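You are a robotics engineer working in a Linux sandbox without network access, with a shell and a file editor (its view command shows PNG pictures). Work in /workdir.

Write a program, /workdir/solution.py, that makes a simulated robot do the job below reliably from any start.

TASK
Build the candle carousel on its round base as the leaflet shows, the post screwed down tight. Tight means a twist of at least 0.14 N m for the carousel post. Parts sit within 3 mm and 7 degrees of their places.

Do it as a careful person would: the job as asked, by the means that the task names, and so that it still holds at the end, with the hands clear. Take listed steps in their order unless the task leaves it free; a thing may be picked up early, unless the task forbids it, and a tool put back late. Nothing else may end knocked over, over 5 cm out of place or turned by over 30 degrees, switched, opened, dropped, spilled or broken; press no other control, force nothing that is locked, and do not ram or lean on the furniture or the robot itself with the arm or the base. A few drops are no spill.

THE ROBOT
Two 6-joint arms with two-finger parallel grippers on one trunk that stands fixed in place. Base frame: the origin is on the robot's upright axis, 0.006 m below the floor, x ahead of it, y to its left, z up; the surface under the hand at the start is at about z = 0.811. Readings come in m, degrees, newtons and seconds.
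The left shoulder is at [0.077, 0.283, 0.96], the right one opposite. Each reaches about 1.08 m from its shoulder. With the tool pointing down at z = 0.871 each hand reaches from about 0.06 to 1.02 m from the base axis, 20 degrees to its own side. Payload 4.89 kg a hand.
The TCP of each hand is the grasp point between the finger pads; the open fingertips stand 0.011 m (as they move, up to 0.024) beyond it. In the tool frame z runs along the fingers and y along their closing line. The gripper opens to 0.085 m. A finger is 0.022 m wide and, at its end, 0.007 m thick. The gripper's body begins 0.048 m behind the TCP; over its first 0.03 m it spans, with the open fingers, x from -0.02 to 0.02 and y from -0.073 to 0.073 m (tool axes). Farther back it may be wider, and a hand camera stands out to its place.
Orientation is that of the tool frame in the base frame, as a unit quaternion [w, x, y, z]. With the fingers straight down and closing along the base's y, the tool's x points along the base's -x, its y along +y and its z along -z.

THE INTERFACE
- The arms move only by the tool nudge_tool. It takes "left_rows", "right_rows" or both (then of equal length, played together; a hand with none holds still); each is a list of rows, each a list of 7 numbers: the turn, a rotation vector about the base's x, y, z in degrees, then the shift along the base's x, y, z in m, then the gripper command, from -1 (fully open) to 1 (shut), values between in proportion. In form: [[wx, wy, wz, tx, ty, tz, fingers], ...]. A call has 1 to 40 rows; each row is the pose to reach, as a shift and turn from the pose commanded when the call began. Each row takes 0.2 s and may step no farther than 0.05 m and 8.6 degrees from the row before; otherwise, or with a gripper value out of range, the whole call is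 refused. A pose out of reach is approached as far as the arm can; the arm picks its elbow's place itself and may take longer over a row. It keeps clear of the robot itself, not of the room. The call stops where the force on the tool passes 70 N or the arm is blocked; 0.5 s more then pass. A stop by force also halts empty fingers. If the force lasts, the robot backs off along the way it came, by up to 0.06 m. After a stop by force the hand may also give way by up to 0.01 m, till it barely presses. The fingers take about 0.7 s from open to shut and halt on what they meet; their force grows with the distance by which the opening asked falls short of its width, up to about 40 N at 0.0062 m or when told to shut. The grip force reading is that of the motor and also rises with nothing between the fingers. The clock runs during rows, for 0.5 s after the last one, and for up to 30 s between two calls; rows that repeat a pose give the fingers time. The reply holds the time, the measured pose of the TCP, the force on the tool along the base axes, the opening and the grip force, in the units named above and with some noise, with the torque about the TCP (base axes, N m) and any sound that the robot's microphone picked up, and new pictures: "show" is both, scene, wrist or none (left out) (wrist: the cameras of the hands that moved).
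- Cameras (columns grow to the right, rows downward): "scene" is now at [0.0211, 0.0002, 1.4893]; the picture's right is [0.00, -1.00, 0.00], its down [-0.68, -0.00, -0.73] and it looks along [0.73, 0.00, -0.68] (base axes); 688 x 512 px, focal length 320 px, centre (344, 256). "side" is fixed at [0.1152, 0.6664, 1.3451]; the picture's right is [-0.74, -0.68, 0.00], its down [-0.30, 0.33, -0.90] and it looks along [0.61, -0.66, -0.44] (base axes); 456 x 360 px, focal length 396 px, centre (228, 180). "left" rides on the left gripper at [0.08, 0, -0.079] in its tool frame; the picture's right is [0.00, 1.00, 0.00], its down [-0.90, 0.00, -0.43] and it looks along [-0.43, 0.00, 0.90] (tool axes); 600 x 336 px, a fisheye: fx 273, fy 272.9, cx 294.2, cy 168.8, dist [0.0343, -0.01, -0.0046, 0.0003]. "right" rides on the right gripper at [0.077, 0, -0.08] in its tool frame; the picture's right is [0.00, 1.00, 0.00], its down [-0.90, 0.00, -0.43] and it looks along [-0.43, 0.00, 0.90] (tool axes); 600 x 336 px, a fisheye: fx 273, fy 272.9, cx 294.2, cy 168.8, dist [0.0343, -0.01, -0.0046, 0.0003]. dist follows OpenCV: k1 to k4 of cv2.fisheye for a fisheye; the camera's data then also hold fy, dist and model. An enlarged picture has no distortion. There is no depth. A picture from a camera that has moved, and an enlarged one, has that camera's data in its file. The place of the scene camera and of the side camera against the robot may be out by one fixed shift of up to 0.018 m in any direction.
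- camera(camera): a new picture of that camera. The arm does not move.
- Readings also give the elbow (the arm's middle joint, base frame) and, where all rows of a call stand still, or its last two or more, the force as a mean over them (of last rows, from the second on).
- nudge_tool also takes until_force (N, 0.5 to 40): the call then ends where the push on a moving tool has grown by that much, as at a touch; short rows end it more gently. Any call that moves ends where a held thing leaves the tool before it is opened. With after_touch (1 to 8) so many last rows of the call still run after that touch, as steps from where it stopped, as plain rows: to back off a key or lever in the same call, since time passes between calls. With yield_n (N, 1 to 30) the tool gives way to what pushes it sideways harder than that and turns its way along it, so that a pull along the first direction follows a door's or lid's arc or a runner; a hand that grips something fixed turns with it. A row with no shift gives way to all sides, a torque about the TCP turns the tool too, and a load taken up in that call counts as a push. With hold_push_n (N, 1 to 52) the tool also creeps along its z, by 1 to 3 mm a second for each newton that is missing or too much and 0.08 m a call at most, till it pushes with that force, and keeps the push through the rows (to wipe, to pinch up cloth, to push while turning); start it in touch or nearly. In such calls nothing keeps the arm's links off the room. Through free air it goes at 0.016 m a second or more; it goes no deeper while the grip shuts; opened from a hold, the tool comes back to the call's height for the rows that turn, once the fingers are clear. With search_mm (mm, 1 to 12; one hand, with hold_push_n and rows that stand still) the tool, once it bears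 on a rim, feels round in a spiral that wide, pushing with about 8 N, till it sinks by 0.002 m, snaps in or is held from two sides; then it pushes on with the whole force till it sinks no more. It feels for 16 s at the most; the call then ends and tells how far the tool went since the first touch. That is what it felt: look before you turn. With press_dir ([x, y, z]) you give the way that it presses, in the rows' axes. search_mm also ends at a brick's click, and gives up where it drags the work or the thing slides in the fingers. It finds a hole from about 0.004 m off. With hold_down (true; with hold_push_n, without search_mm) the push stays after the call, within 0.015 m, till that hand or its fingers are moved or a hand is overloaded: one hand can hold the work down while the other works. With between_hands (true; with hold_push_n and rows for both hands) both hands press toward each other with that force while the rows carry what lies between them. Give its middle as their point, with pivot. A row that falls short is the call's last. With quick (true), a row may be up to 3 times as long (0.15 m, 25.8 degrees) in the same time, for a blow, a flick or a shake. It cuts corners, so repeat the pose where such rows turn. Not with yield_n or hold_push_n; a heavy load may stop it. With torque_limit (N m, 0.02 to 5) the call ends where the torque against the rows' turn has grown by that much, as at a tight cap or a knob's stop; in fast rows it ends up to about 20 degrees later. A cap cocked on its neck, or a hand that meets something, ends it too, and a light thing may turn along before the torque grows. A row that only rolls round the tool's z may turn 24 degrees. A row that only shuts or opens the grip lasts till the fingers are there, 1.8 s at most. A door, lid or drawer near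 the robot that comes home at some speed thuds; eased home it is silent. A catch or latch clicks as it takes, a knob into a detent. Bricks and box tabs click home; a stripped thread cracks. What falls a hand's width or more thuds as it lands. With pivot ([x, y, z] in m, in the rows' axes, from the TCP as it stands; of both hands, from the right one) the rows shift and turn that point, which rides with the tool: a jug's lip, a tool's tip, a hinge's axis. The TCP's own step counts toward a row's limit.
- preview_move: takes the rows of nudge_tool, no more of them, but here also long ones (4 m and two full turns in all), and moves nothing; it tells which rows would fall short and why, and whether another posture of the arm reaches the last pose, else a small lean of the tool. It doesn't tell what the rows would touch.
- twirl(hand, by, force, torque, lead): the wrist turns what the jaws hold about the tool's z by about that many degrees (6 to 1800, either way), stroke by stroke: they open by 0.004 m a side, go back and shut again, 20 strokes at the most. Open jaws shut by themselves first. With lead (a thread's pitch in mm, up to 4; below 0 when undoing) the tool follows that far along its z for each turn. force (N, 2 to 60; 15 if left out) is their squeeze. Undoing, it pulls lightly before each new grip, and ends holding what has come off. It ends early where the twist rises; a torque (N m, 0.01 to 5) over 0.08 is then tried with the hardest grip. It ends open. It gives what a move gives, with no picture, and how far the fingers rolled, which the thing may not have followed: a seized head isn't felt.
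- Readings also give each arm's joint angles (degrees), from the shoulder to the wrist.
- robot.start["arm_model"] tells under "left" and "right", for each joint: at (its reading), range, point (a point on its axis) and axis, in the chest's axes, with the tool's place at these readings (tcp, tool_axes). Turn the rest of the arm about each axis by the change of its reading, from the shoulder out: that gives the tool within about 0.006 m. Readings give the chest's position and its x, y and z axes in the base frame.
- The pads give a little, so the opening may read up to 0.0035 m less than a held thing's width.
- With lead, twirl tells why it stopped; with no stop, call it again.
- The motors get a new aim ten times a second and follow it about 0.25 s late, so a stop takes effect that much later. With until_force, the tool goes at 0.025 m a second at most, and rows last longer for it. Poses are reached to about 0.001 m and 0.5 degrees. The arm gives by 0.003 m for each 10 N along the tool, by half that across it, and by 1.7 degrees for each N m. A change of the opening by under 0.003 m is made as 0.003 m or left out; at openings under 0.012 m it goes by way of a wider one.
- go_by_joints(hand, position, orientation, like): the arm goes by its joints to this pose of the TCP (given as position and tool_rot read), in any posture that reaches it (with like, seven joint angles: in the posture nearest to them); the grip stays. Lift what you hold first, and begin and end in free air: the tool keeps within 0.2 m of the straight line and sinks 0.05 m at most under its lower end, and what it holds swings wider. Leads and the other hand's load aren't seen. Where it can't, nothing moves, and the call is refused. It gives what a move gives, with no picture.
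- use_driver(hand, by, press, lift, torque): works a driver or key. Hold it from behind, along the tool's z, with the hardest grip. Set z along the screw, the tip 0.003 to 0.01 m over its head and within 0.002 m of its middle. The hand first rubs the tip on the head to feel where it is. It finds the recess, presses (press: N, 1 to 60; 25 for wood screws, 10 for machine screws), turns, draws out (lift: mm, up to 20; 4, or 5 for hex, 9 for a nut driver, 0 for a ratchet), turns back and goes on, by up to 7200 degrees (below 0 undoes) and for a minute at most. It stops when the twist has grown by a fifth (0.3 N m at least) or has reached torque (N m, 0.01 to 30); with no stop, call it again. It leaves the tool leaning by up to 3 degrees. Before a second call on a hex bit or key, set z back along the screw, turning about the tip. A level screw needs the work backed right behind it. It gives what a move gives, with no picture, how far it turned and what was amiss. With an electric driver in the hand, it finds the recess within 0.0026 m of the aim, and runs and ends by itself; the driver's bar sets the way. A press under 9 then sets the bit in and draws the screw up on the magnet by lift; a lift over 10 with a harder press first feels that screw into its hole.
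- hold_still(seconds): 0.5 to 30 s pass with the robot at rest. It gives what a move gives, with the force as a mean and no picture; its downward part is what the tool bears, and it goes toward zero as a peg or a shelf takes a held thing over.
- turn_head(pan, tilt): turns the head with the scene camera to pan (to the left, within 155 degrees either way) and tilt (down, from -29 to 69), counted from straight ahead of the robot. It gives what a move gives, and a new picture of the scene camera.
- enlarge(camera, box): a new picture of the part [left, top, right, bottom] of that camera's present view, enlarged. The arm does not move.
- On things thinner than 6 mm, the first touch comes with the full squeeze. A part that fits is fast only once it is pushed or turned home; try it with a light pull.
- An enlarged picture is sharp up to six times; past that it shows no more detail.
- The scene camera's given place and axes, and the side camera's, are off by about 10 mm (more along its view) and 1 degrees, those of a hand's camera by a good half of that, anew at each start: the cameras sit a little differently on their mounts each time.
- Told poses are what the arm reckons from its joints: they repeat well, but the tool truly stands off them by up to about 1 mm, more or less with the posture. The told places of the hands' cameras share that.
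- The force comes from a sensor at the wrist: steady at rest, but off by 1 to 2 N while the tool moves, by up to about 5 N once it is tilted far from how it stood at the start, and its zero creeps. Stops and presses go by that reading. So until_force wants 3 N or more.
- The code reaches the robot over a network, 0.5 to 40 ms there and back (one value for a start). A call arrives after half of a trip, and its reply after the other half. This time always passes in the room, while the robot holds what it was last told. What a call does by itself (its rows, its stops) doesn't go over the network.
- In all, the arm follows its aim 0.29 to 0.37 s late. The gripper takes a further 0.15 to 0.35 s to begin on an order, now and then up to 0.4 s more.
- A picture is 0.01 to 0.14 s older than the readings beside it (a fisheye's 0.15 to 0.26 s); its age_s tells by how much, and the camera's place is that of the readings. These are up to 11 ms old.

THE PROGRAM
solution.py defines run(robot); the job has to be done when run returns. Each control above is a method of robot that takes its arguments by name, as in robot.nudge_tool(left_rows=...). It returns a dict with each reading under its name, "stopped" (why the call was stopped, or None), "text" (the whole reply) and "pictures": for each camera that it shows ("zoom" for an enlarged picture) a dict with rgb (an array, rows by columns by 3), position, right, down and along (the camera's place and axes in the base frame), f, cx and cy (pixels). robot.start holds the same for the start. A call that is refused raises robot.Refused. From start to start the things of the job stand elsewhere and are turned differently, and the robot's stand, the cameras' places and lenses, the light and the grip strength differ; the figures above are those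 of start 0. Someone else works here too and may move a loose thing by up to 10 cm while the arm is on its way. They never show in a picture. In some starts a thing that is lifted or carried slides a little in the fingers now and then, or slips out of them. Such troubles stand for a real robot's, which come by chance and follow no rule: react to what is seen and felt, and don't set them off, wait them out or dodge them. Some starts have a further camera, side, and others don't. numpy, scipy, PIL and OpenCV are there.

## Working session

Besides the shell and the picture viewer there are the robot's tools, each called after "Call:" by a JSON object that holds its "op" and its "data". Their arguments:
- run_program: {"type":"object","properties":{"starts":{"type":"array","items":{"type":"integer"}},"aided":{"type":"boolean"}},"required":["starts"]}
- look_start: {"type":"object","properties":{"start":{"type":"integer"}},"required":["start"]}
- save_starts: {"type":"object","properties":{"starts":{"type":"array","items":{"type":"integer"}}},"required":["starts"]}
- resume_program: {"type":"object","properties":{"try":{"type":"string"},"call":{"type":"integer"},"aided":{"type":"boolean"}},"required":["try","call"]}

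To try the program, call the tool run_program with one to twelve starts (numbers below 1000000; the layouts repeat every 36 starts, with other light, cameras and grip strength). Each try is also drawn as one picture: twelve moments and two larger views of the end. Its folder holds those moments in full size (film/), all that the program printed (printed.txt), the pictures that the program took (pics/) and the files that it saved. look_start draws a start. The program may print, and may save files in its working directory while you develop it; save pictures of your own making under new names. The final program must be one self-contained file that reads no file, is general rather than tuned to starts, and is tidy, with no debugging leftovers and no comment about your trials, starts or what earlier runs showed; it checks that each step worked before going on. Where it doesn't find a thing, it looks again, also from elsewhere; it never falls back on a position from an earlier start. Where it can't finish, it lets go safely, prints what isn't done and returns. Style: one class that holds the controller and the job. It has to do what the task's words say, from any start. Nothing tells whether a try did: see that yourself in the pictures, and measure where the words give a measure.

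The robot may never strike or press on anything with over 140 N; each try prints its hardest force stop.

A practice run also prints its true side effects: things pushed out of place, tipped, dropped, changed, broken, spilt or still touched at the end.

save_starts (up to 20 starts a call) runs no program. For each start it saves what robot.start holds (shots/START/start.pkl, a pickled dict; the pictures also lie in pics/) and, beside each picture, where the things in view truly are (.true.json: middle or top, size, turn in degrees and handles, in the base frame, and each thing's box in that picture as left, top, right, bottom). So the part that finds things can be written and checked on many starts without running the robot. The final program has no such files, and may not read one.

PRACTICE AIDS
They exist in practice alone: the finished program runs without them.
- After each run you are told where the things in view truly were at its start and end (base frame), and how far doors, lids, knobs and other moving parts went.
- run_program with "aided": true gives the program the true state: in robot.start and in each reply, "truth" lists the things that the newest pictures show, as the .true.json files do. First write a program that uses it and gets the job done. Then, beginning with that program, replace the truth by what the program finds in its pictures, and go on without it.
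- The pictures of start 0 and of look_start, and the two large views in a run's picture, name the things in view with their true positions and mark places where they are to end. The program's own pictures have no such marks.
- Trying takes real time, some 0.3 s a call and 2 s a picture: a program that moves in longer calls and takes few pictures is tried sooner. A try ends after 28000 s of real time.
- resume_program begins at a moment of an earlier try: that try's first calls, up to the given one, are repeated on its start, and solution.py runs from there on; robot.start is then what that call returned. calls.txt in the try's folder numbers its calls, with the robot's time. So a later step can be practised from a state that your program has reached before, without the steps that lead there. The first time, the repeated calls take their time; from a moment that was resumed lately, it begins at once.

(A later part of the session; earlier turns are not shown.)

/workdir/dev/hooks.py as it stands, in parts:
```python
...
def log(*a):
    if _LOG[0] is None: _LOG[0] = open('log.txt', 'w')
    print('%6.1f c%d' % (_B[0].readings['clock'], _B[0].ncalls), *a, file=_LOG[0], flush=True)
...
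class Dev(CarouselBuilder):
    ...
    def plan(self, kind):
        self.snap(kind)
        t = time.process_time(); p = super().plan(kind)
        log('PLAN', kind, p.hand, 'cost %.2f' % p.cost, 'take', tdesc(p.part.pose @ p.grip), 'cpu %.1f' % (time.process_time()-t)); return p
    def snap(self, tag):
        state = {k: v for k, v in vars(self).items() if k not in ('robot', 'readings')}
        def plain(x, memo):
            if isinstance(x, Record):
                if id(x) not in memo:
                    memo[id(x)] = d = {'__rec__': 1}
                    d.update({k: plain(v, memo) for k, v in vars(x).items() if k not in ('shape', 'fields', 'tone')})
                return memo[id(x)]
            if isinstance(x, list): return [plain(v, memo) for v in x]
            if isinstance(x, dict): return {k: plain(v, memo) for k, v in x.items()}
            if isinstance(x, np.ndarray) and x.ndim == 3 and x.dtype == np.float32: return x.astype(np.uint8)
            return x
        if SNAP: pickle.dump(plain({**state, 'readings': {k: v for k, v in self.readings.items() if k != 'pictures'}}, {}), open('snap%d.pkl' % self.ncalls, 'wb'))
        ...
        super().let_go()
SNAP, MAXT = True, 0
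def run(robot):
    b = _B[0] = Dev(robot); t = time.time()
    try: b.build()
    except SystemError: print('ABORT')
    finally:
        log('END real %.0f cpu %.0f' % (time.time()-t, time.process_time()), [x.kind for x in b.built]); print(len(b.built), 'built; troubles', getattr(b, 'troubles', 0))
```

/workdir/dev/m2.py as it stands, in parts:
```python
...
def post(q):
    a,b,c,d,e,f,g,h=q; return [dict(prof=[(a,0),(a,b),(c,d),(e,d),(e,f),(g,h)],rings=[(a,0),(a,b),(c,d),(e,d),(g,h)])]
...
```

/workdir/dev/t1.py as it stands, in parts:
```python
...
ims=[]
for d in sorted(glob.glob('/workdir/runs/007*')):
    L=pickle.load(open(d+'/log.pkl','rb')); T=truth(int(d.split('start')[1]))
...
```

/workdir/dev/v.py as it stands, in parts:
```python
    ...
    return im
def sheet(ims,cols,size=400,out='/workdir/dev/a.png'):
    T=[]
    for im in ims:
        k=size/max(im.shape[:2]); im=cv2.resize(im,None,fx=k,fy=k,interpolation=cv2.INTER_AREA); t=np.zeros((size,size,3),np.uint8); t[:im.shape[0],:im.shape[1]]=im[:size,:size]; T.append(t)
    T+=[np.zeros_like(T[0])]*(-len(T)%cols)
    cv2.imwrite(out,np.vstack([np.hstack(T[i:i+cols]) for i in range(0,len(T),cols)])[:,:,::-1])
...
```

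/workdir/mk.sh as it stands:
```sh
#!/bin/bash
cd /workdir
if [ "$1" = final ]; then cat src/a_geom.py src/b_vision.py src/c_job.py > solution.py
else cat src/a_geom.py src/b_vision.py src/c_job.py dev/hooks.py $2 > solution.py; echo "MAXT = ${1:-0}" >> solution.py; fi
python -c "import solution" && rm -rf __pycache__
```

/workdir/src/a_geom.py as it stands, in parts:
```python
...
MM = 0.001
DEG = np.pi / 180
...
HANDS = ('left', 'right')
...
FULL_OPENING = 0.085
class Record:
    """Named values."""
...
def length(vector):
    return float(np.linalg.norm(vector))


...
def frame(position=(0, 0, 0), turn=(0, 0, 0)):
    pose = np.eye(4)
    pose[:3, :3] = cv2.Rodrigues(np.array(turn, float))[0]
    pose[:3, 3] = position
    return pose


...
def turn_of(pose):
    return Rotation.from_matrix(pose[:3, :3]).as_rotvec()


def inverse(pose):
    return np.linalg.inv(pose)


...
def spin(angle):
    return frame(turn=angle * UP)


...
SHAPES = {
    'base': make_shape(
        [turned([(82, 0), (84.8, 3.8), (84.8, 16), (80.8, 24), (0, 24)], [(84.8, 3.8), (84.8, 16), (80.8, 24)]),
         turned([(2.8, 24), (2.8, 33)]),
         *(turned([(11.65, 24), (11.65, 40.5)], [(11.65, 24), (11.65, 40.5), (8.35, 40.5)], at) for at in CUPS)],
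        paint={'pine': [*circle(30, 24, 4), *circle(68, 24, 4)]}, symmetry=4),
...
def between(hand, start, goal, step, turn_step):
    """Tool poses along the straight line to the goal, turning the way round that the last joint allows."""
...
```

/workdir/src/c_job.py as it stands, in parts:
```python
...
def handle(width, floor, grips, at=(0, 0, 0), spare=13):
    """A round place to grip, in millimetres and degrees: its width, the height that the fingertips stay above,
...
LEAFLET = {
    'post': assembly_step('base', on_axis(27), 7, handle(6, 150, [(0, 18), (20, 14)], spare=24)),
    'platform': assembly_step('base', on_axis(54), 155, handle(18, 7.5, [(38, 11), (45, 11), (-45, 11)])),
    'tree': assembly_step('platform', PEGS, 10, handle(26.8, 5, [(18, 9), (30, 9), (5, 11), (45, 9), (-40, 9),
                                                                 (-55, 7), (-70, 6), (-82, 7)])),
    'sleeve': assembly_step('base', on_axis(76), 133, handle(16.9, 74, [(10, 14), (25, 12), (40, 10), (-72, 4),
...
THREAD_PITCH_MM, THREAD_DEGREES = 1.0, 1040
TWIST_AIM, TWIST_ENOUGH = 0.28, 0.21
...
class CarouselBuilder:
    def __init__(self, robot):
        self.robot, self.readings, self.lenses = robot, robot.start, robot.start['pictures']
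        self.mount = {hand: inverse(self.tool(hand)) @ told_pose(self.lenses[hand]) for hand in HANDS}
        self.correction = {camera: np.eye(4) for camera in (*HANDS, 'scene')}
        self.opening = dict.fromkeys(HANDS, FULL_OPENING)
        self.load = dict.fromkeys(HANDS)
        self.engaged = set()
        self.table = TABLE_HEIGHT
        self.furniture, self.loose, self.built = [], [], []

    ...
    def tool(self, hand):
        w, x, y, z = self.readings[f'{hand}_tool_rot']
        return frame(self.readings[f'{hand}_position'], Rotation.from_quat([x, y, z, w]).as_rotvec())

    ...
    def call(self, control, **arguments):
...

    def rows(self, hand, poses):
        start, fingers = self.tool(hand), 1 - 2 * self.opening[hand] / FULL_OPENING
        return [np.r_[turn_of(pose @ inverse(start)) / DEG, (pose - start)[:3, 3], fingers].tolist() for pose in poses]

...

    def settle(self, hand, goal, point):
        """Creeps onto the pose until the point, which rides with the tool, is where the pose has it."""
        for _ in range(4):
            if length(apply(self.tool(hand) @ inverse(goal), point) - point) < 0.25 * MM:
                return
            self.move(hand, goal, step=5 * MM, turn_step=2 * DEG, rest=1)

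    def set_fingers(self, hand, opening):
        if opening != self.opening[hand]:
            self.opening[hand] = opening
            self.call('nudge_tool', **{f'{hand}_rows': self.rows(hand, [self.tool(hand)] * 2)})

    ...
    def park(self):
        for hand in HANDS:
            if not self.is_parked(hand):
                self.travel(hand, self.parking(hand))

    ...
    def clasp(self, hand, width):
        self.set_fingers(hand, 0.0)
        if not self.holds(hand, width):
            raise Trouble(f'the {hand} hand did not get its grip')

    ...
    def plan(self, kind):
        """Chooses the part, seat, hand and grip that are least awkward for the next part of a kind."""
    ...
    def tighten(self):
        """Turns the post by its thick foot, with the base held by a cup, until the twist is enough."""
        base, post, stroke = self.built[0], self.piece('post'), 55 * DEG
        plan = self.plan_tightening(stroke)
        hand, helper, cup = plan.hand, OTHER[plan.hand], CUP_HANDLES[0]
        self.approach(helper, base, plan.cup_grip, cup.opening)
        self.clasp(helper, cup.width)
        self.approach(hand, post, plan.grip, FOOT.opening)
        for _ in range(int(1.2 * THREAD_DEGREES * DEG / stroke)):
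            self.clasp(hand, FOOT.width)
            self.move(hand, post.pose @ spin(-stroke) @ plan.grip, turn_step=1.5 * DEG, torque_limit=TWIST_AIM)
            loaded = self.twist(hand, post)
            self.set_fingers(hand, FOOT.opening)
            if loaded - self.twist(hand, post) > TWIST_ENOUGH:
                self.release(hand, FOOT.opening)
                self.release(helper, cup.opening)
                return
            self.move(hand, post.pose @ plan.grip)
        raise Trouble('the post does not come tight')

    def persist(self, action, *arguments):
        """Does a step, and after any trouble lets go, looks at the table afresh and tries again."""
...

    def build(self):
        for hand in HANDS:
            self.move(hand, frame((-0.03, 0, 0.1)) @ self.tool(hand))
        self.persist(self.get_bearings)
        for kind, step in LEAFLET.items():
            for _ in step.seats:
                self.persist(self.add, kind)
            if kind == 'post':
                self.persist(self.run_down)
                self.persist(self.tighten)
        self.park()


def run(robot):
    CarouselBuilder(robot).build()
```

```bash
cd /workdir && tail -n +19 runs/012_start0/log.txt | cut -c1-190 | tr -s ' '
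```

```text
 8.7 c19 route right [ 561. 43. 1011.] lean 0@-90 cam@180 legs 1 room 38 cpu 0.1
 24.6 c21 fit o015 base [601.3 35.4 822. ] t[-0.3 0.2] y91 share 0.77 col 0.95
 24.6 c21 fit o016 base [601.3 35.4 822. ] t[-0.3 0.2] y91 share 0.77 col 0.95
 24.6 c21 route right [557. -60. 987.] lean 22@-115 cam@-115 legs 1 room 38 cpu 0.0
 28.4 c23 fit o017 base [602.4 35.5 821.9] t[-0. -0.2] y91 share 0.73 col 0.88
 28.4 c23 fit o018 base [602.4 35.5 821.9] t[-0. -0.2] y91 share 0.73 col 0.88
 28.4 c23 route right [ 579. 74. 1015.] lean 0@-150 cam@120 legs 1 room 38 cpu 0.1
 34.5 c26 fit o019 base [597.5 36.2 820.8] t[ 0.2 -0.1] y91 share 0.76 col 0.94
 34.5 c26 fit o020 base [597.5 36.2 820.8] t[ 0.2 -0.1] y91 share 0.76 col 0.94
 34.5 c26 route right [466. 35. 965.] lean 32@-180 cam@180 legs 1 room 38 cpu 0.0
 38.2 c28 fit o021 base [599.7 39.7 809.6] t[0.1 0.1] y91 share 0.75 col 0.95
 38.2 c28 fit o022 base [599.7 39.7 809.6] t[0.1 0.1] y91 share 0.75 col 0.95
 38.2 c28 handeye [ 3.17 -5.42 9.64] [ 0.25 0.29 -0.27] res 0.26 [599.4 39.8 810.4] t[ 0.1 -0. ] y91
 38.2 c28 route left [ 559. 40. 1005.] lean 0@-90 cam@180 legs 1 room -1 cpu 0.6
 38.2 c28 route right [ 400. -450. 1200.] lean 0@-90 cam@180 legs 1 room 38 cpu 0.1
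 43.0 c29 route left [ 559. 40. 1005.] lean 0@-90 cam@180 legs 1 room 38 cpu 0.1
 47.0 c31 fit o023 base [589.9 39.8 808.9] t[-0.3 0.4] y92 share 0.80 col 0.96
 47.0 c31 fit o024 base [589.9 39.8 808.9] t[-0.3 0.4] y92 share 0.80 col 0.96
 47.0 c31 route left [547. 133. 975.] lean 22@115 cam@115 legs 1 room 38 cpu 0.0
 50.7 c33 fit o025 base [594.5 46.8 805.5] t[0.4 0.5] y91 share 0.82 col 0.77
 50.7 c33 fit o026 base [594.5 46.8 805.5] t[0.4 0.5] y91 share 0.82 col 0.77
 50.7 c33 route left [ 573. -2. 1003.] lean 0@-30 cam@-120 legs 1 room 38 cpu 0.1
 57.1 c36 fit o027 base [599.1 39.1 806.9] t[ 0.2 -0.1] y91 share 0.80 col 0.96
 57.1 c36 fit o028 base [599.1 39.1 806.9] t[ 0.2 -0.1] y91 share 0.80 col 0.96
 57.1 c36 route left [466. 41. 951.] lean 32@-180 cam@180 legs 1 room 38 cpu 0.0
 60.7 c38 fit o029 base [598.2 40.6 810.4] t[0.2 0. ] y91 share 0.78 col 0.95
 60.7 c38 fit o030 base [598.2 40.6 810.4] t[0.2 0. ] y91 share 0.78 col 0.95
 60.7 c38 handeye [-0.47 10.25 2.67] [0.36 0.21 0.56] res 0.25 [598.5 40.4 810.1] t[ 0.1 -0. ] y91
 60.7 c38 STOCK ['post']
 60.7 c38 route left [ 400. 450. 1200.] lean 0@-90 cam@180 legs 1 room 38 cpu 0.0
 64.9 c42 fit o031 base [598.5 40.5 810.1] t[ 0.1 -0. ] y91 share 0.86 col 0.91
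 64.9 c43 fit o032 fan wheel [ 608.5 -185.6 808.2] t[ 0.2 -0. ] y42 share 0.84 col 0.78 det 0.53
 64.9 c44 fit o033 platform [ 613.4 -371.5 809.7] t[ 0. -0.] y85 share 0.89 col 0.85 det 0.53
 64.9 c45 fit o034 candle [825. 336. 815.8] t[ 0. -0.1] y0 share 0.80 col 0.94 det 0.63
 64.9 c46 fit o035 candle [825. 236.3 815.8] t[ 0.1 -0. ] y0 share 0.81 col 0.93 det 0.63
 64.9 c47 fit o036 candle [825. 286.2 815.8] t[ 0. -0.1] y0 share 0.81 col 0.94 det 0.63
 64.9 c48 fit o037 candle [823.7 186.2 816.8] t[ 0.2 -0. ] y0 share 0.81 col 0.94 det 0.61
 64.9 c49 fit o038 tree [751. 296.3 810.2] t[ 0.1 -0. ] y0 share 0.85 col 0.95 det 0.56
 64.9 c50 fit o039 tree [631.9 195. 810.5] t[-0.1 -0. ] y-0 share 0.86 col 0.95 det 0.45
 64.9 c51 fit o040 tree [568.9 253.1 810.5] t[-0. -0.2] y-0 share 0.82 col 0.95 det 0.43
 64.9 c52 fit o041 post [766. 421.4 810.6] t[-0.2 -0.2] y-0 share 0.91 col 0.84 det 0.71
 64.9 c53 fit o042 sleeve [826.7 137.2 814.7] t[ 0.2 -0.1] y0 share 0.83 col 0.84 det 0.46
 64.9 c53 STOCK done cpu 10.9 {} [('leaflet', '[ 717.6 -123.1 810.1] t[0. 0.] y3', 0.27), ('record player', '[490.8 560.7 810.1] t[0. 0.] y3', 0.62), ('phone', '[ 734. -558. 810.1] t[0.
 64.9 c53 PLAN post left cost 0.86 take [762. 420. 987.] lean 20@-168 cam@-168 cpu 0.1
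 77.4 c54 route left [ 735. 414. 1062.] lean 20@-168 cam@-168 legs 1 room 38 cpu 0.1
 80.8 c56 fit o043 post [768.2 422.4 808.4] t[0.3 0.1] y-0 share 0.87 col 0.62
 88.7 c60 clasp left w 6.0 of 6.0 38.1 [0.4, 1.3, 1.1]
 90.6 c61 route left [ 595. 42. 1041.] lean 20@163 cam@163 legs 3 room 21 cpu 0.2
 96.5 c64 route right [ 552. -154. 1067.] lean 38@-105 cam@-105 legs 1 room 38 cpu 0.1
 100.3 c67 fit o044 base [598.7 40.4 810.3] t[0.1 0. ] y91 share 0.82 col 0.96
 100.3 c67 fit o045 post [598.3 39.3 863.9] t[0.1 0.4] y-29 share 0.81 col 0.72
 100.3 c67 fit o046 post [597.5 39.5 865.7] t[0. 0.4] y-29 share 0.80 col 0.72 | base [598.7 40.4 810.2] t[0.1 0. ] y91 share 0.82 col 0.90
 100.3 c67 COMPARE post held off [-0.8 1.3 28.5] t[0.4 0.1] y-120 inhand change [-0.9 -0.3 1.8] t[-0.2 -0.1] y-0
 106.2 c73 fit o047 base [598.8 40.4 810.4] t[0.1 0. ] y91 share 0.81 col 0.95
 106.2 c73 fit o048 post [599.1 40.2 845.4] t[ 0.6 -0.1] y-29 share 0.81 col 0.72
 106.2 c73 fit o049 post [598.2 40.4 847.5] t[ 0.5 -0.1] y-29 share 0.74 col 0.72 | base [598.8 40.4 810.3] t[0.1 0. ] y91 share 0.80 col 0.84
 106.2 c73 COMPARE post held off [ 0.1 0.7 10.2] t[-0.1 -0.4] y-120 inhand change [ 0.1 -0.2 -0.3] t[0. 0.1] y0
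 115.6 c78 LOWER post bears at -0.1 [ 0. 0.2 -0.1] t[-0. 0.1] y-120 [-0.6, 0.5, 1.0] True
 119.6 c82 fit o050 base [598.5 40.3 810.3] t[0.1 0. ] y91 share 0.79 col 0.95
 119.6 c82 fit o051 post [598.9 40.2 836.4] t[ 0.1 -0. ] y-29 share 0.74 col 0.69
 119.6 c82 fit o052 post [598.7 40.3 836.7] t[ 0.1 -0. ] y-29 share 0.72 col 0.73 | base [598.6 40.3 810.3] t[0.1 0. ] y91 share 0.79 col 0.89
 119.6 c82 COMPARE post FREE off [-0. -0.1 -0.6] t[-0. 0.] y-120 inhand change [ 0.2 -0.1 -0.5] t[0.1 0. ] y-0
 119.6 c82 route left [ 599. 40. 1091.] lean 0@-11 cam@151 legs 1 room 38 cpu 0.0
 122.5 c84 fit o053 base [598.6 40.5 810.8] t[ 0.1 -0. ] y91 share 0.80 col 0.93
 130.8 c88 clasp left w 6.0 of 6.0 37.8 [-0.4, -0.2, 0.6]
 201.0 c90 twirl 960.0 6 [ 598. 42. 1010.] lean 1@17 cam@12
 205.0 c92 route right [ 400. -450. 1200.] lean 0@-90 cam@180 legs 1 room 38 cpu 0.0
 211.1 c94 route left [644. 129. 936.] lean 25@91 cam@91 legs 2 room 34 cpu 0.1
 216.2 c97 fit o054 base [597.5 41.6 810.3] t[ 0.1 -0. ] y88 share 0.80 col 0.73
 224.0 c101 clasp left w 19.7 of 23.3 39.9 [-1.5, 1.7, 1.1]
 225.7 c102 route right [595. -18. 925.] lean 40@-92 cam@-92 legs 1 room 38 cpu 0.1
 230.1 c104 fit o055 base [597.2 40.8 810.6] t[ 0.1 -0.2] y89 share 0.27 col 0.61
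 230.1 c106 fit o056 base [597.5 44.2 810. ] t[-0.1 -0.2] y86 share 0.29 col 0.62
 230.1 c106 TROUBLE <run_path>.Trouble: the base is not to be seen
 230.1 c107 END real 200 cpu 34 ['base', 'post']
```

```bash
cd /workdir && cat > dev/sh.py <<'EOF'
import sys,glob,cv2,numpy as np
# sh.py RUN H n n n ... : overlays side by side in rows
d=sorted(glob.glob('/workdir/runs/'+sys.argv[1]))[-1]; H=int(sys.argv[2]); rows=[[]]; W=1400
for n in sys.argv[3:]:
    if ':' in n: r,n=n.split(':'); d=sorted(glob.glob('/workdir/runs/'+r))[-1]
    f=sorted(glob.glob(f'{d}/o{int(n):03d}_*' if n.isdigit() else f'{d}/{n}'))[-1]
    im=cv2.imread(f); k=min(H/im.shape[0],W/im.shape[1]); im=cv2.resize(im,(int(im.shape[1]*k),int(im.shape[0]*k)),interpolation=cv2.INTER_AREA); im=np.pad(im,((0,H-im.shape[0]),(0,0),(0,0)))
    cv2.putText(im,n[-14:],(4,16),0,0.5,(255,0,255),2)
    if sum(i.shape[1] for i in rows[-1])+im.shape[1]>W: rows.append([])
    rows[-1].append(im)
rows=[np.hstack(r) for r in rows]; W=max(r.shape[1] for r in rows)
cv2.imwrite('/workdir/dev/a.png',np.vstack([np.pad(r,((0,0),(0,W-r.shape[1]),(0,0))) for r in rows]))
EOF
python dev/sh.py '012*' 400 49 55 56 54
```

```text
(no output)
```

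View /workdir/dev/a.png

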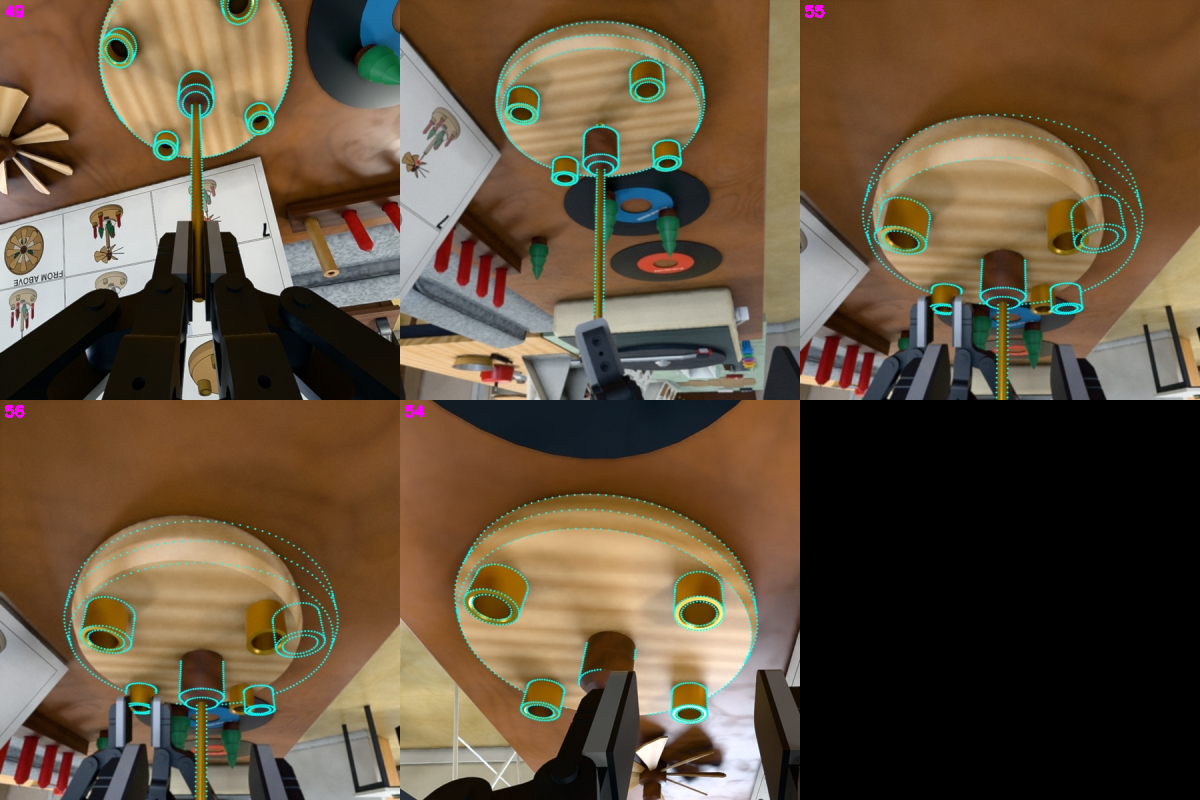

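```bash
cd /workdir && for f in $(ls runs/012_start0/pics/*.json | tail -7); do echo $f $(python -c "
import json,sys
j=json.load(open('$f')); print({k:v for k,v in j.items() if k not in('things',)})" | cut -c1-330); done
```

```text
runs/012_start0/pics/098_zoom.json {'position': [0.5232, -0.2598, 1.0832], 'right': [-0.9659, 0.2589, -0.0004], 'down': [0.1162, 0.4345, 0.8932], 'along': [0.2315, 0.8627, -0.4497], 'f': 720.2, 'cx': 300.5, 'cy': 339.6, 'age_s': 0.221}
runs/012_start0/pics/101_zoom.json {'position': [0.5282, 0.0785, 1.1699], 'right': [0.4783, 0.8782, -0.0042], 'down': [0.7926, -0.4297, 0.4326], 'along': [0.3782, -0.2102, -0.9015], 'f': 903.8, 'cx': 300.7, 'cy': 556.2, 'age_s': 0.174}
runs/012_start0/pics/117_zoom.json {'position': [0.6415, 0.2342, 0.9744], 'right': [0.9998, 0.0208, 0.0], 'down': [0.0133, -0.6417, 0.7668], 'along': [0.016, -0.7667, -0.6419], 'f': 607.4, 'cx': 442.4, 'cy': 351.2, 'age_s': 0.197}
runs/012_start0/pics/125_zoom.json {'position': [0.5912, -0.1278, 0.9364], 'right': [-0.9993, 0.0382, 0.0023], 'down': [0.0181, 0.4191, 0.9077], 'along': [0.0337, 0.9071, -0.4195], 'f': 428.5, 'cx': 314.3, 'cy': 425.7, 'age_s': 0.202}
runs/012_start0/pics/126_zoom.json {'position': [0.5912, -0.1279, 0.9364], 'right': [-0.9993, 0.0385, 0.0022], 'down': [0.0181, 0.419, 0.9078], 'along': [0.0341, 0.9072, -0.4193], 'f': 139.9, 'cx': 299.8, 'cy': 299.8, 'age_s': 0.191}
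runs/012_start0/pics/127_zoom.json {'position': [0.5913, -0.1279, 0.9365], 'right': [-0.9993, 0.0385, 0.0021], 'down': [0.018, 0.4191, 0.9077], 'along': [0.0341, 0.9071, -0.4194], 'f': 428.5, 'cx': 311.7, 'cy': 425.4, 'age_s': 0.221}
runs/012_start0/pics/128_scene.json {'position': [0.0211, 0.0003, 1.4893], 'right': [0.0027, -1.0, 0.0], 'down': [-0.682, -0.0019, -0.7313], 'along': [0.7313, 0.002, -0.682], 'f': 319.9, 'cx': 344.0, 'cy': 256.0, 'age_s': 0.028}
```

```bash
cd /workdir && python dev/sh.py '012*' 600 pics/125_zoom.png 55
```

```text
(no output)
```

View /workdir/dev/a.png

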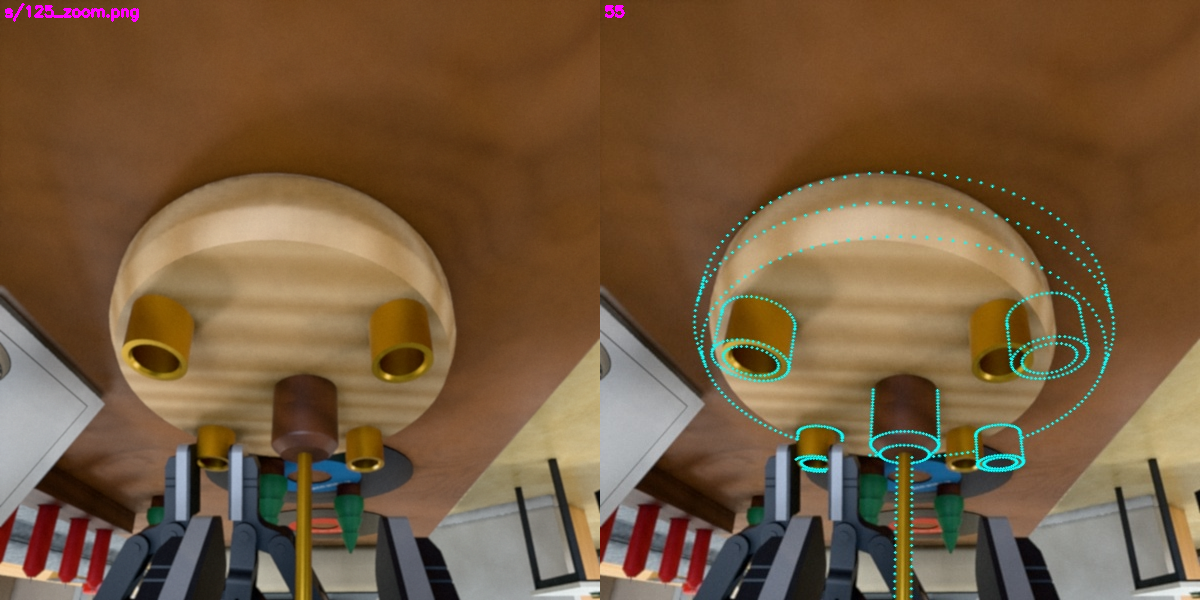

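```bash
cd /workdir && python - <<'EOF'
import cv2,numpy as np
for n in(125,127):
    im=cv2.imread(f'runs/012_start0/pics/{n}_zoom.png'); print(im.shape)
    hsv=cv2.cvtColor(im,cv2.COLOR_BGR2HSV); m=((hsv[...,0]>17)&(hsv[...,0]<30)&(hsv[...,1]>190)&(hsv[...,2]>80)).astype(np.uint8)
    k,l,st,c=cv2.connectedComponentsWithStats(cv2.morphologyEx(m,cv2.MORPH_CLOSE,np.ones((5,5))))
    print([list(map(int,s)) for s in st[1:] if s[4]>300])
im=cv2.imread('runs/012_start0/pics/126_zoom.png')[200:400,200:400]
o=cv2.imread('runs/012_start0/o055_base.jpg')
cv2.imwrite('dev/b.png',np.hstack([cv2.resize(im,(600,600),interpolation=cv2.INTER_CUBIC),o]))
EOF
```

```text
(600, 600, 3)
[[125, 295, 71, 84, 3521], [370, 299, 63, 83, 3052], [198, 425, 38, 34, 1004], [346, 426, 36, 39, 1075], [296, 452, 16, 148, 2016]]
(600, 600, 3)
[[123, 295, 71, 84, 3519], [368, 299, 63, 83, 3072], [196, 425, 38, 34, 1010], [344, 426, 35, 38, 1112], [294, 452, 16, 148, 1989]]
```

View /workdir/dev/b.png

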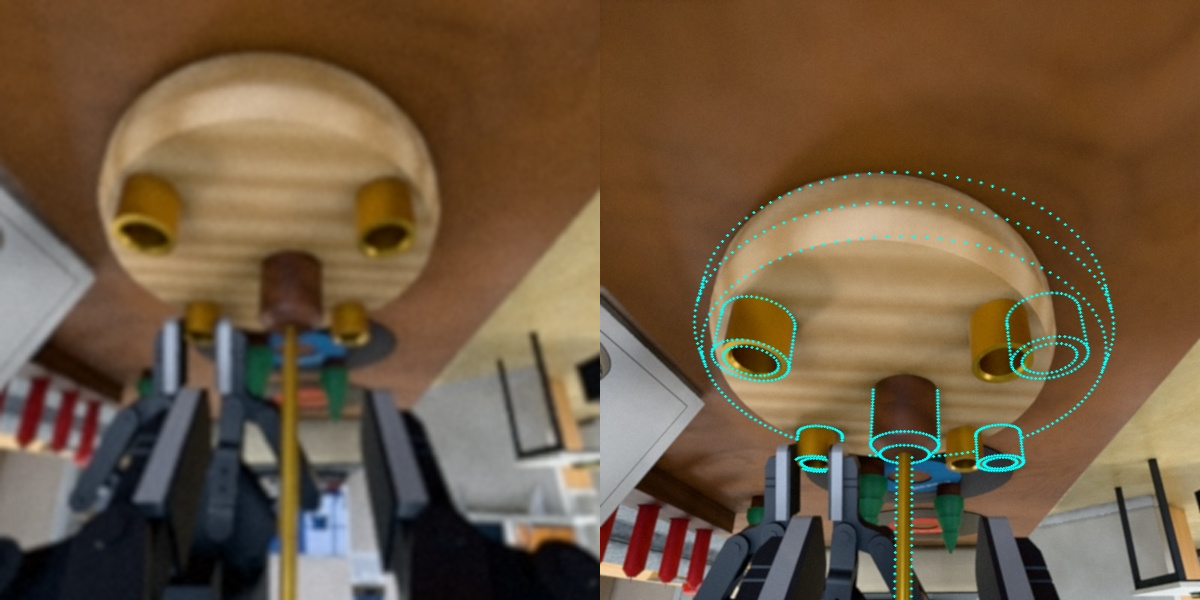

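```bash
cd /workdir && python - <<'EOF'
p='src/c_job.py'; s=open(p).read()
s=s.replace("        self.clasp(helper, cup.width)\n","        self.set_fingers(helper, cup.width + 2 * MM)\n")
s=s.replace("with the base held by a cup, until","while the other hand brackets a cup as a stop, until")
s=s.replace("handle(6, 150, [(0, 18), (20, 14)], spare=24)","handle(6, 152, [(0, 18), (20, 14)], spare=24)")
open(p,'w').write(s)
EOF
./mk.sh 0
```

```text
(no output)
```

Call:
{"op": "run_program", "data": {"starts": [0,1], "aided": true}}

```text
start 0: the program ran to its end; ended at 555 s after 374 calls; force stops 0; side effects: cc base is still touched; picture: runs/013_start0/film.png
truly, at the start (base frame, m): carousel base middle [0.599, 0.04, 0.831], turned -179.0 degrees; carousel platform middle [0.614, -0.373, 0.822], turned 175.0 degrees; toy fir tree middle [0.568, 0.252, 0.843], turned 154.0 degrees; toy fir tree middle [0.631, 0.194, 0.843], turned -139.0 degrees; toy fir tree middle [0.753, 0.296, 0.841], turned -76.0 degrees; carousel sleeve middle [0.827, 0.136, 0.866], turned -90.0 degrees; carousel fan wheel middle [0.607, -0.186, 0.831], turned -93.0 degrees; short red candle middle [0.827, 0.336, 0.855], turned -90.0 degrees; short red candle middle [0.827, 0.286, 0.855], turned -90.0 degrees; short red candle middle [0.827, 0.236, 0.855], turned -90.0 degrees; short red candle middle [0.827, 0.186, 0.855], turned -90.0 degrees; carousel post middle [0.768, 0.422, 0.903], turned -72.0 degrees; slow waltzes record middle [0.593, 0.429, 0.812], turned 3.0 degrees; candle carousel leaflet middle [0.813, -0.122, 0.943], turned -89.0 degrees; harbor songs record middle [0.603, 0.229, 0.812], turned 33.0 degrees; tonearm middle [0.697, 0.625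, 0.922], turned to 0.0 degrees (shut 0.0, open 39.0)
truly, at the end (base frame, m): carousel base middle [0.598, 0.05, 0.831], turned 156.0 degrees; carousel platform middle [0.614, -0.373, 0.822], turned 175.0 degrees; toy fir tree middle [0.568, 0.252, 0.843], turned 154.0 degrees; toy fir tree middle [0.631, 0.194, 0.843], turned -139.0 degrees; toy fir tree middle [0.753, 0.296, 0.841], turned -76.0 degrees; carousel sleeve middle [0.827, 0.136, 0.866], turned -90.0 degrees; carousel fan wheel middle [0.607, -0.186, 0.831], turned -93.0 degrees; short red candle middle [0.827, 0.336, 0.855], turned -90.0 degrees; short red candle middle [0.827, 0.286, 0.855], turned -90.0 degrees; short red candle middle [0.827, 0.236, 0.855], turned -90.0 degrees; short red candle middle [0.827, 0.186, 0.855], turned -90.0 degrees; carousel post middle [0.598, 0.05, 0.927], turned -126.0 degrees; harbor songs record middle [0.603, 0.229, 0.812], turned 33.0 degrees; sideboard top right drawer middle [0.622, -0.065, 0.659], slid to 0.0 (shut 0.0, open 0.29); candle block middle [0.827, 0.236, 0.823], turned -90.0 degrees; candle carousel leaflet middle [0.813, -0.122, 0.943], turned -89.0 degrees
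truly, parts that move: tonearm turns from 0 (shut) to 39 (open) degrees: 0 at the start, 0 to 0 on the way, 0 at the end; tonearm needle slides from 0 (shut) to 12 (open) mm: 0.1 at the start, 0.1 to 0.1 on the way, 0.1 at the end; record player volume knob turns from 0 (shut) to 200 (open) degrees: 0 at the start, 0 to 0 on the way, 0 at the end; sideboard top right drawer slides from 0 (shut) to 290 (open) mm: 0 at the start, 0 to 0 on the way, 0 at the end
Trouble: the post does not come tight.
ABORT
2 built; troubles 1

start 1: the program ran to its end; ended at 603 s after 373 calls; force stops 0; side effects: cc base is still touched; picture: runs/013_start1/film.png
truly, at the start (base frame, m): carousel base middle [0.62, 0.036, 0.834], turned -107.0 degrees; carousel platform middle [0.628, -0.358, 0.824], turned 106.0 degrees; toy fir tree middle [0.835, 0.143, 0.843], turned -24.0 degrees; toy fir tree middle [0.661, 0.371, 0.845], turned -45.0 degrees; toy fir tree middle [0.652, 0.187, 0.845], turned -84.0 degrees; carousel sleeve middle [0.848, 0.211, 0.868], turned -88.0 degrees; carousel fan wheel middle [0.659, -0.188, 0.833], turned -103.0 degrees; short red candle middle [0.842, 0.411, 0.857], turned -88.0 degrees; short red candle middle [0.844, 0.361, 0.857], turned -88.0 degrees; short red candle middle [0.845, 0.311, 0.857], turned -88.0 degrees; short red candle middle [0.846, 0.261, 0.857], turned -88.0 degrees; carousel post middle [0.76, 0.38, 0.906], turned -91.0 degrees; tonearm needle middle [0.572, 0.606, 0.918], slid to 0.0001 (shut 0.0, open 0.012); tonearm middle [0.715, 0.618, 0.925], turned to 0.0 degrees (shut 0.0, open 39.0); slow waltzes record middle [0.615, 0.41, 0.814], turned 0.0 degrees; record player volume knob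 middle [0.5, 0.617, 0.849], turned to 0.0 degrees (shut 0.0, open 200.0)
truly, at the end (base frame, m): carousel base middle [0.619, 0.042, 0.834], turned 170.0 degrees; carousel platform middle [0.628, -0.358, 0.824], turned 106.0 degrees; toy fir tree middle [0.835, 0.143, 0.843], turned -24.0 degrees; toy fir tree middle [0.661, 0.371, 0.845], turned -45.0 degrees; toy fir tree middle [0.652, 0.187, 0.845], turned -84.0 degrees; carousel sleeve middle [0.848, 0.211, 0.868], turned -88.0 degrees; carousel fan wheel middle [0.659, -0.188, 0.833], turned -103.0 degrees; short red candle middle [0.842, 0.411, 0.857], turned -88.0 degrees; short red candle middle [0.844, 0.361, 0.857], turned -88.0 degrees; short red candle middle [0.845, 0.311, 0.857], turned -88.0 degrees; short red candle middle [0.846, 0.261, 0.857], turned -88.0 degrees; carousel post middle [0.618, 0.042, 0.93], turned 155.0 degrees; harbor songs record middle [0.639, 0.218, 0.814], turned 35.0 degrees; sideboard top right drawer middle [0.672, -0.075, 0.662], slid to 0.0 (shut 0.0, open 0.29); candle carousel leaflet middle [0.866, -0.122, 0.946], turned -84.0 degrees; slow waltzes record middle [0.615, 0.41, 0.814], turned 0.0 degrees
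truly, parts that move: tonearm needle slides from 0 (shut) to 12 (open) mm: 0.1 at the start, 0.1 to 0.1 on the way, 0.1 at the end; tonearm turns from 0 (shut) to 39 (open) degrees: 0 at the start, 0 to 0 on the way, 0 at the end; record player volume knob turns from 0 (shut) to 200 (open) degrees: 0 at the start, 0 to 0 on the way, 0 at the end; record player speed switch turns from 0 (shut) to 50 (open) degrees: -0 at the start, -0 to -0 on the way, -0 at the end; sideboard top right drawer slides from 0 (shut) to 290 (open) mm: 0 at the start, 0 to 0 on the way, 0 at the end
Trouble: the post does not come tight.
ABORT
2 built; troubles 1
```

```bash
cd /workdir; for s in 0 1; do grep -A19 twirl runs/013_start$s/log.txt | grep -v route| cut -c1-150 | tr -s ' '; grep '!' runs/013_start$s/log.txt | cut -c1-200 | head -2; tail -1 runs/013_start$s/log.txt; done
```

```text
 202.6 c90 twirl 960.0 6 [ 597. 42. 1011.] lean 2@60 cam@12
 225.0 c99 fit o054 base [596.6 41.4 810.7] t[0.1 0. ] y-9 share 0.81 col 0.80
 239.5 c106 fit o055 base [597.3 41.4 810.5] t[0.1 0. ] y-10 share 0.74 col 0.69
 247.4 c110 clasp right w 28.1 of 27.8 39.9 [-0.3, 1.8, -1.4]
 256.8 c111 ! nudge_tool stopped in row 25 (right hand): the torque grew by the amount asked; the commanded pose is now the measured one []
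 260.8 c115 TWIST -0.167 [593. 36. 865.] lean 35@-128 cam@-129
 266.3 c120 TWIST -0.123 [593. 36. 865.] lean 35@-128 cam@-129
 269.9 c122 clasp right w 27.6 of 27.8 39.4 [-1.1, 2.8, -1.6]
 275.1 c123 ! nudge_tool stopped in row 14 (right hand): the torque grew by the amount asked; the commanded pose is now the measured one []
 279.1 c127 TWIST -0.287 [594. 35. 864.] lean 36@-115 cam@-116
 284.6 c132 TWIST -0.187 [594. 35. 864.] lean 36@-114 cam@-115
 287.4 c134 clasp right w 28.1 of 27.8 39.7 [-1.3, 2.6, -2.0]
 290.6 c135 ! nudge_tool stopped in row 9 (right hand): the torque grew by the amount asked; the commanded pose is now the measured one []
 294.6 c139 TWIST -0.267 [595. 34. 864.] lean 38@-107 cam@-108
 300.1 c144 TWIST -0.132 [595. 34. 864.] lean 38@-107 cam@-108
 302.9 c146 clasp right w 27.6 of 27.8 39.7 [-0.8, 2.0, -2.1]
 305.6 c147 ! nudge_tool stopped in row 7 (right hand): the torque grew by the amount asked; the commanded pose is now the measured one []
 256.8 c111    ! nudge_tool stopped in row 25 (right hand): the torque grew by the amount asked; the commanded pose is now the measured one []
 275.1 c123    ! nudge_tool stopped in row 14 (right hand): the torque grew by the amount asked; the commanded pose is now the measured one []
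 554.8 c374 END real 507 cpu 33 ['base', 'post']
 196.9 c89 twirl 960.0 6 [ 618. 34. 1014.] lean 1@-152 cam@9
 216.5 c97 fit o055 base [620. 35.5 812.6] t[ 0.1 -0.1] y65 share 0.81 col 0.94
 230.4 c104 fit o056 base [619.3 34.8 812.7] t[0.1 0. ] y65 share 0.75 col 0.77
 238.6 c108 clasp right w 27.7 of 27.8 28.8 [0.8, -1.3, 1.5]
 253.0 c114 TWIST 0.312 [613. 30. 866.] lean 40@-140 cam@-140
 258.6 c119 TWIST 0.191 [613. 30. 866.] lean 40@-140 cam@-140
 263.2 c121 clasp right w 27.7 of 27.8 28.8 [0.7, -1.0, 1.3]
 271.7 c122 ! nudge_tool stopped in row 21 (right hand): the torque grew by the amount asked; the commanded pose is now the measured one []
 275.7 c126 TWIST 0.013 [616. 28. 866.] lean 35@-109 cam@-110
 281.4 c131 TWIST 0.093 [616. 28. 866.] lean 35@-108 cam@-109
 284.6 c133 clasp right w 28.1 of 27.8 28.4 [-0.3, -1.3, 1.3]
 294.2 c134 ! nudge_tool stopped in row 26 (right hand): the torque grew by the amount asked; the commanded pose is now the measured one []
 298.3 c138 TWIST -0.090 [616. 28. 867.] lean 36@-114 cam@-115
 303.8 c143 TWIST 0.065 [616. 28. 867.] lean 36@-114 cam@-114
 307.5 c145 clasp right w 28.1 of 27.8 28.6 [1.5, -1.5, 1.0]
 309.2 c146 ! nudge_tool stopped in row 4 (right hand): the torque grew by the amount asked; the commanded pose is now the measured one []
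 313.2 c150 TWIST 0.005 [619. 27. 866.] lean 39@-88 cam@-88
 271.7 c122    ! nudge_tool stopped in row 21 (right hand): the torque grew by the amount asked; the commanded pose is now the measured one []
 294.2 c134    ! nudge_tool stopped in row 26 (right hand): the torque grew by the amount asked; the commanded pose is now the measured one []
 602.6 c373 END real 553 cpu 33 ['base', 'post']
```

```bash
cd /workdir && python - <<'EOF'
p='src/c_job.py'; s=open(p).read()
a=s.index("    def rows(self, hand, poses):"); b=s.index("    def settle(")
s=s[:a]+'''    def play(self, hand, poses, **guard):
        """Takes the tool through the poses, one to a row. False if it was stopped on the way."""
        while poses:
            start, fingers = self.tool(hand), 1 - 2 * self.opening[hand] / FULL_OPENING
            rows = (np.r_[turn_of(pose @ inverse(start)) / DEG, (pose - start)[:3, 3], fingers] for pose in poses[:40])
            rows = [row.tolist() for row in itertools.takewhile(lambda row: length(row[:3]) < 125, rows)]
            if self.call('nudge_tool', **{f'{hand}_rows': rows}, **guard)['stopped']:
                return False
            poses = poses[len(rows):]
        return True

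    def move(self, hand, *goals, step=0.04, turn_step=6.5 * DEG, rest=0, **guard):
        """Takes the tool through the goals in straight lines, and rests there for so many rows."""
        poses = []
        for start, goal in itertools.pairwise([self.tool(hand), *goals]):
            poses += [*between(hand, start, goal, step, turn_step), goal]
        return self.play(hand, poses[:-1] + poses[-1:] * rest, **guard)

'''+s[b:]
s=s.replace("""            self.call('nudge_tool', **{f'{hand}_rows': self.rows(hand, [self.tool(hand)] * 2)})""","""            self.play(hand, [self.tool(hand)] * 2)""")
s=s.replace("""            self.move(hand, post.pose @ spin(-stroke) @ plan.grip, turn_step=1.5 * DEG, torque_limit=TWIST_AIM)
""","""            arc = [post.pose @ spin(-turn) @ inverse(post.pose) @ self.tool(hand) for turn in np.linspace(0, stroke, 36)]
            self.play(hand, arc, torque_limit=TWIST_AIM)
""")
a=s.index("    def build(self):"); b=s.index("def run(robot)")
s=s[:a]+'''    def build(self):
        for hand in HANDS:
            if not self.built:
                self.move(hand, frame((-0.03, 0, 0.1)) @ self.tool(hand))
        agenda = [(self.add, kind) for kind, step in LEAFLET.items() for _ in step.seats]
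        agenda = [(self.get_bearings,), agenda[0], (self.run_down,), (self.tighten,), *agenda[1:]]
        while self.done < len(agenda):
            self.persist(*agenda[self.done])
            self.done += 1
        self.park()


'''+s[b:]
s=s.replace("        self.engaged = set()\n","        self.engaged = set()\n        self.done = 0\n")
s=s.replace("int(1.2 * THREAD_DEGREES * DEG / stroke)","4")
open(p,'w').write(s)
p='dev/hooks.py'; s=open(p).read()
s=s.replace("        self.snap(kind)\n","")
s=s.replace("    def snap(self, tag):","""    def persist(self, action, *a):
        self.snap(''); log('STEP', self.done, action.__name__, a)
        return super().persist(action, *a)
    def snap(self, tag):""")
s=s.replace("SNAP, MAXT = True, 0","""SNAP, MAXT, RESUME = True, 0, None
def restore(b, path):
    def back(x, memo):
        if isinstance(x, dict) and '__rec__' in x:
            if id(x) not in memo:
                memo[id(x)] = r = Record()
                vars(r).update({k: back(v, memo) for k, v in x.items() if k != '__rec__'})
                if hasattr(r, 'kind'): r.shape = SHAPES[r.kind]
                if hasattr(r, 'focal'):
                    r.rgb = r.rgb.astype(np.float32); r.fields = {}; r.tone = cv2.GaussianBlur(16 * np.sqrt(r.rgb + 8), (0, 0), 0.9)
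                if hasattr(r, 'seat'): r.seat = next((s for s in LEAFLET[r.kind].seats if np.allclose(s, r.seat, atol=0.002)), r.seat)
            return memo[id(x)]
        if isinstance(x, list): return [back(v, memo) for v in x]
        if isinstance(x, dict): return {k: back(v, memo) for k, v in x.items()}
        return x
    state = back(pickle.load(open(path, 'rb')), {}); readings = state.pop('readings'); state.pop('troubles', 0); vars(b).update(state)
    return readings""")
s=s.replace("    b = _B[0] = Dev(robot); t = time.time()\n","""    t = time.time()
    if RESUME:
        b = Dev.__new__(Dev); b.robot, b.readings = robot, robot.start
        saved = restore(b, RESUME)
        if 'left_position' not in b.readings: b.readings = saved
    else: b = Dev(robot)
    _B[0] = b
""")
open(p,'w').write(s)
EOF
cat > mk.sh <<'EOF'
#!/bin/bash
# mk.sh final | mk.sh MAXT [snapshot] [extra file]
cd /workdir
if [ "$1" = final ]; then cat src/a_geom.py src/b_vision.py src/c_job.py > solution.py
else cat src/a_geom.py src/b_vision.py src/c_job.py dev/hooks.py $3 > solution.py; echo "MAXT = ${1:-0}" >> solution.py
[ -n "$2" ] && echo "RESUME = '/workdir/runs/$2'" >> solution.py; fi
python -c "import solution" && rm -rf __pycache__
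EOF
./mk.sh 0
```

```text
(no output)
```

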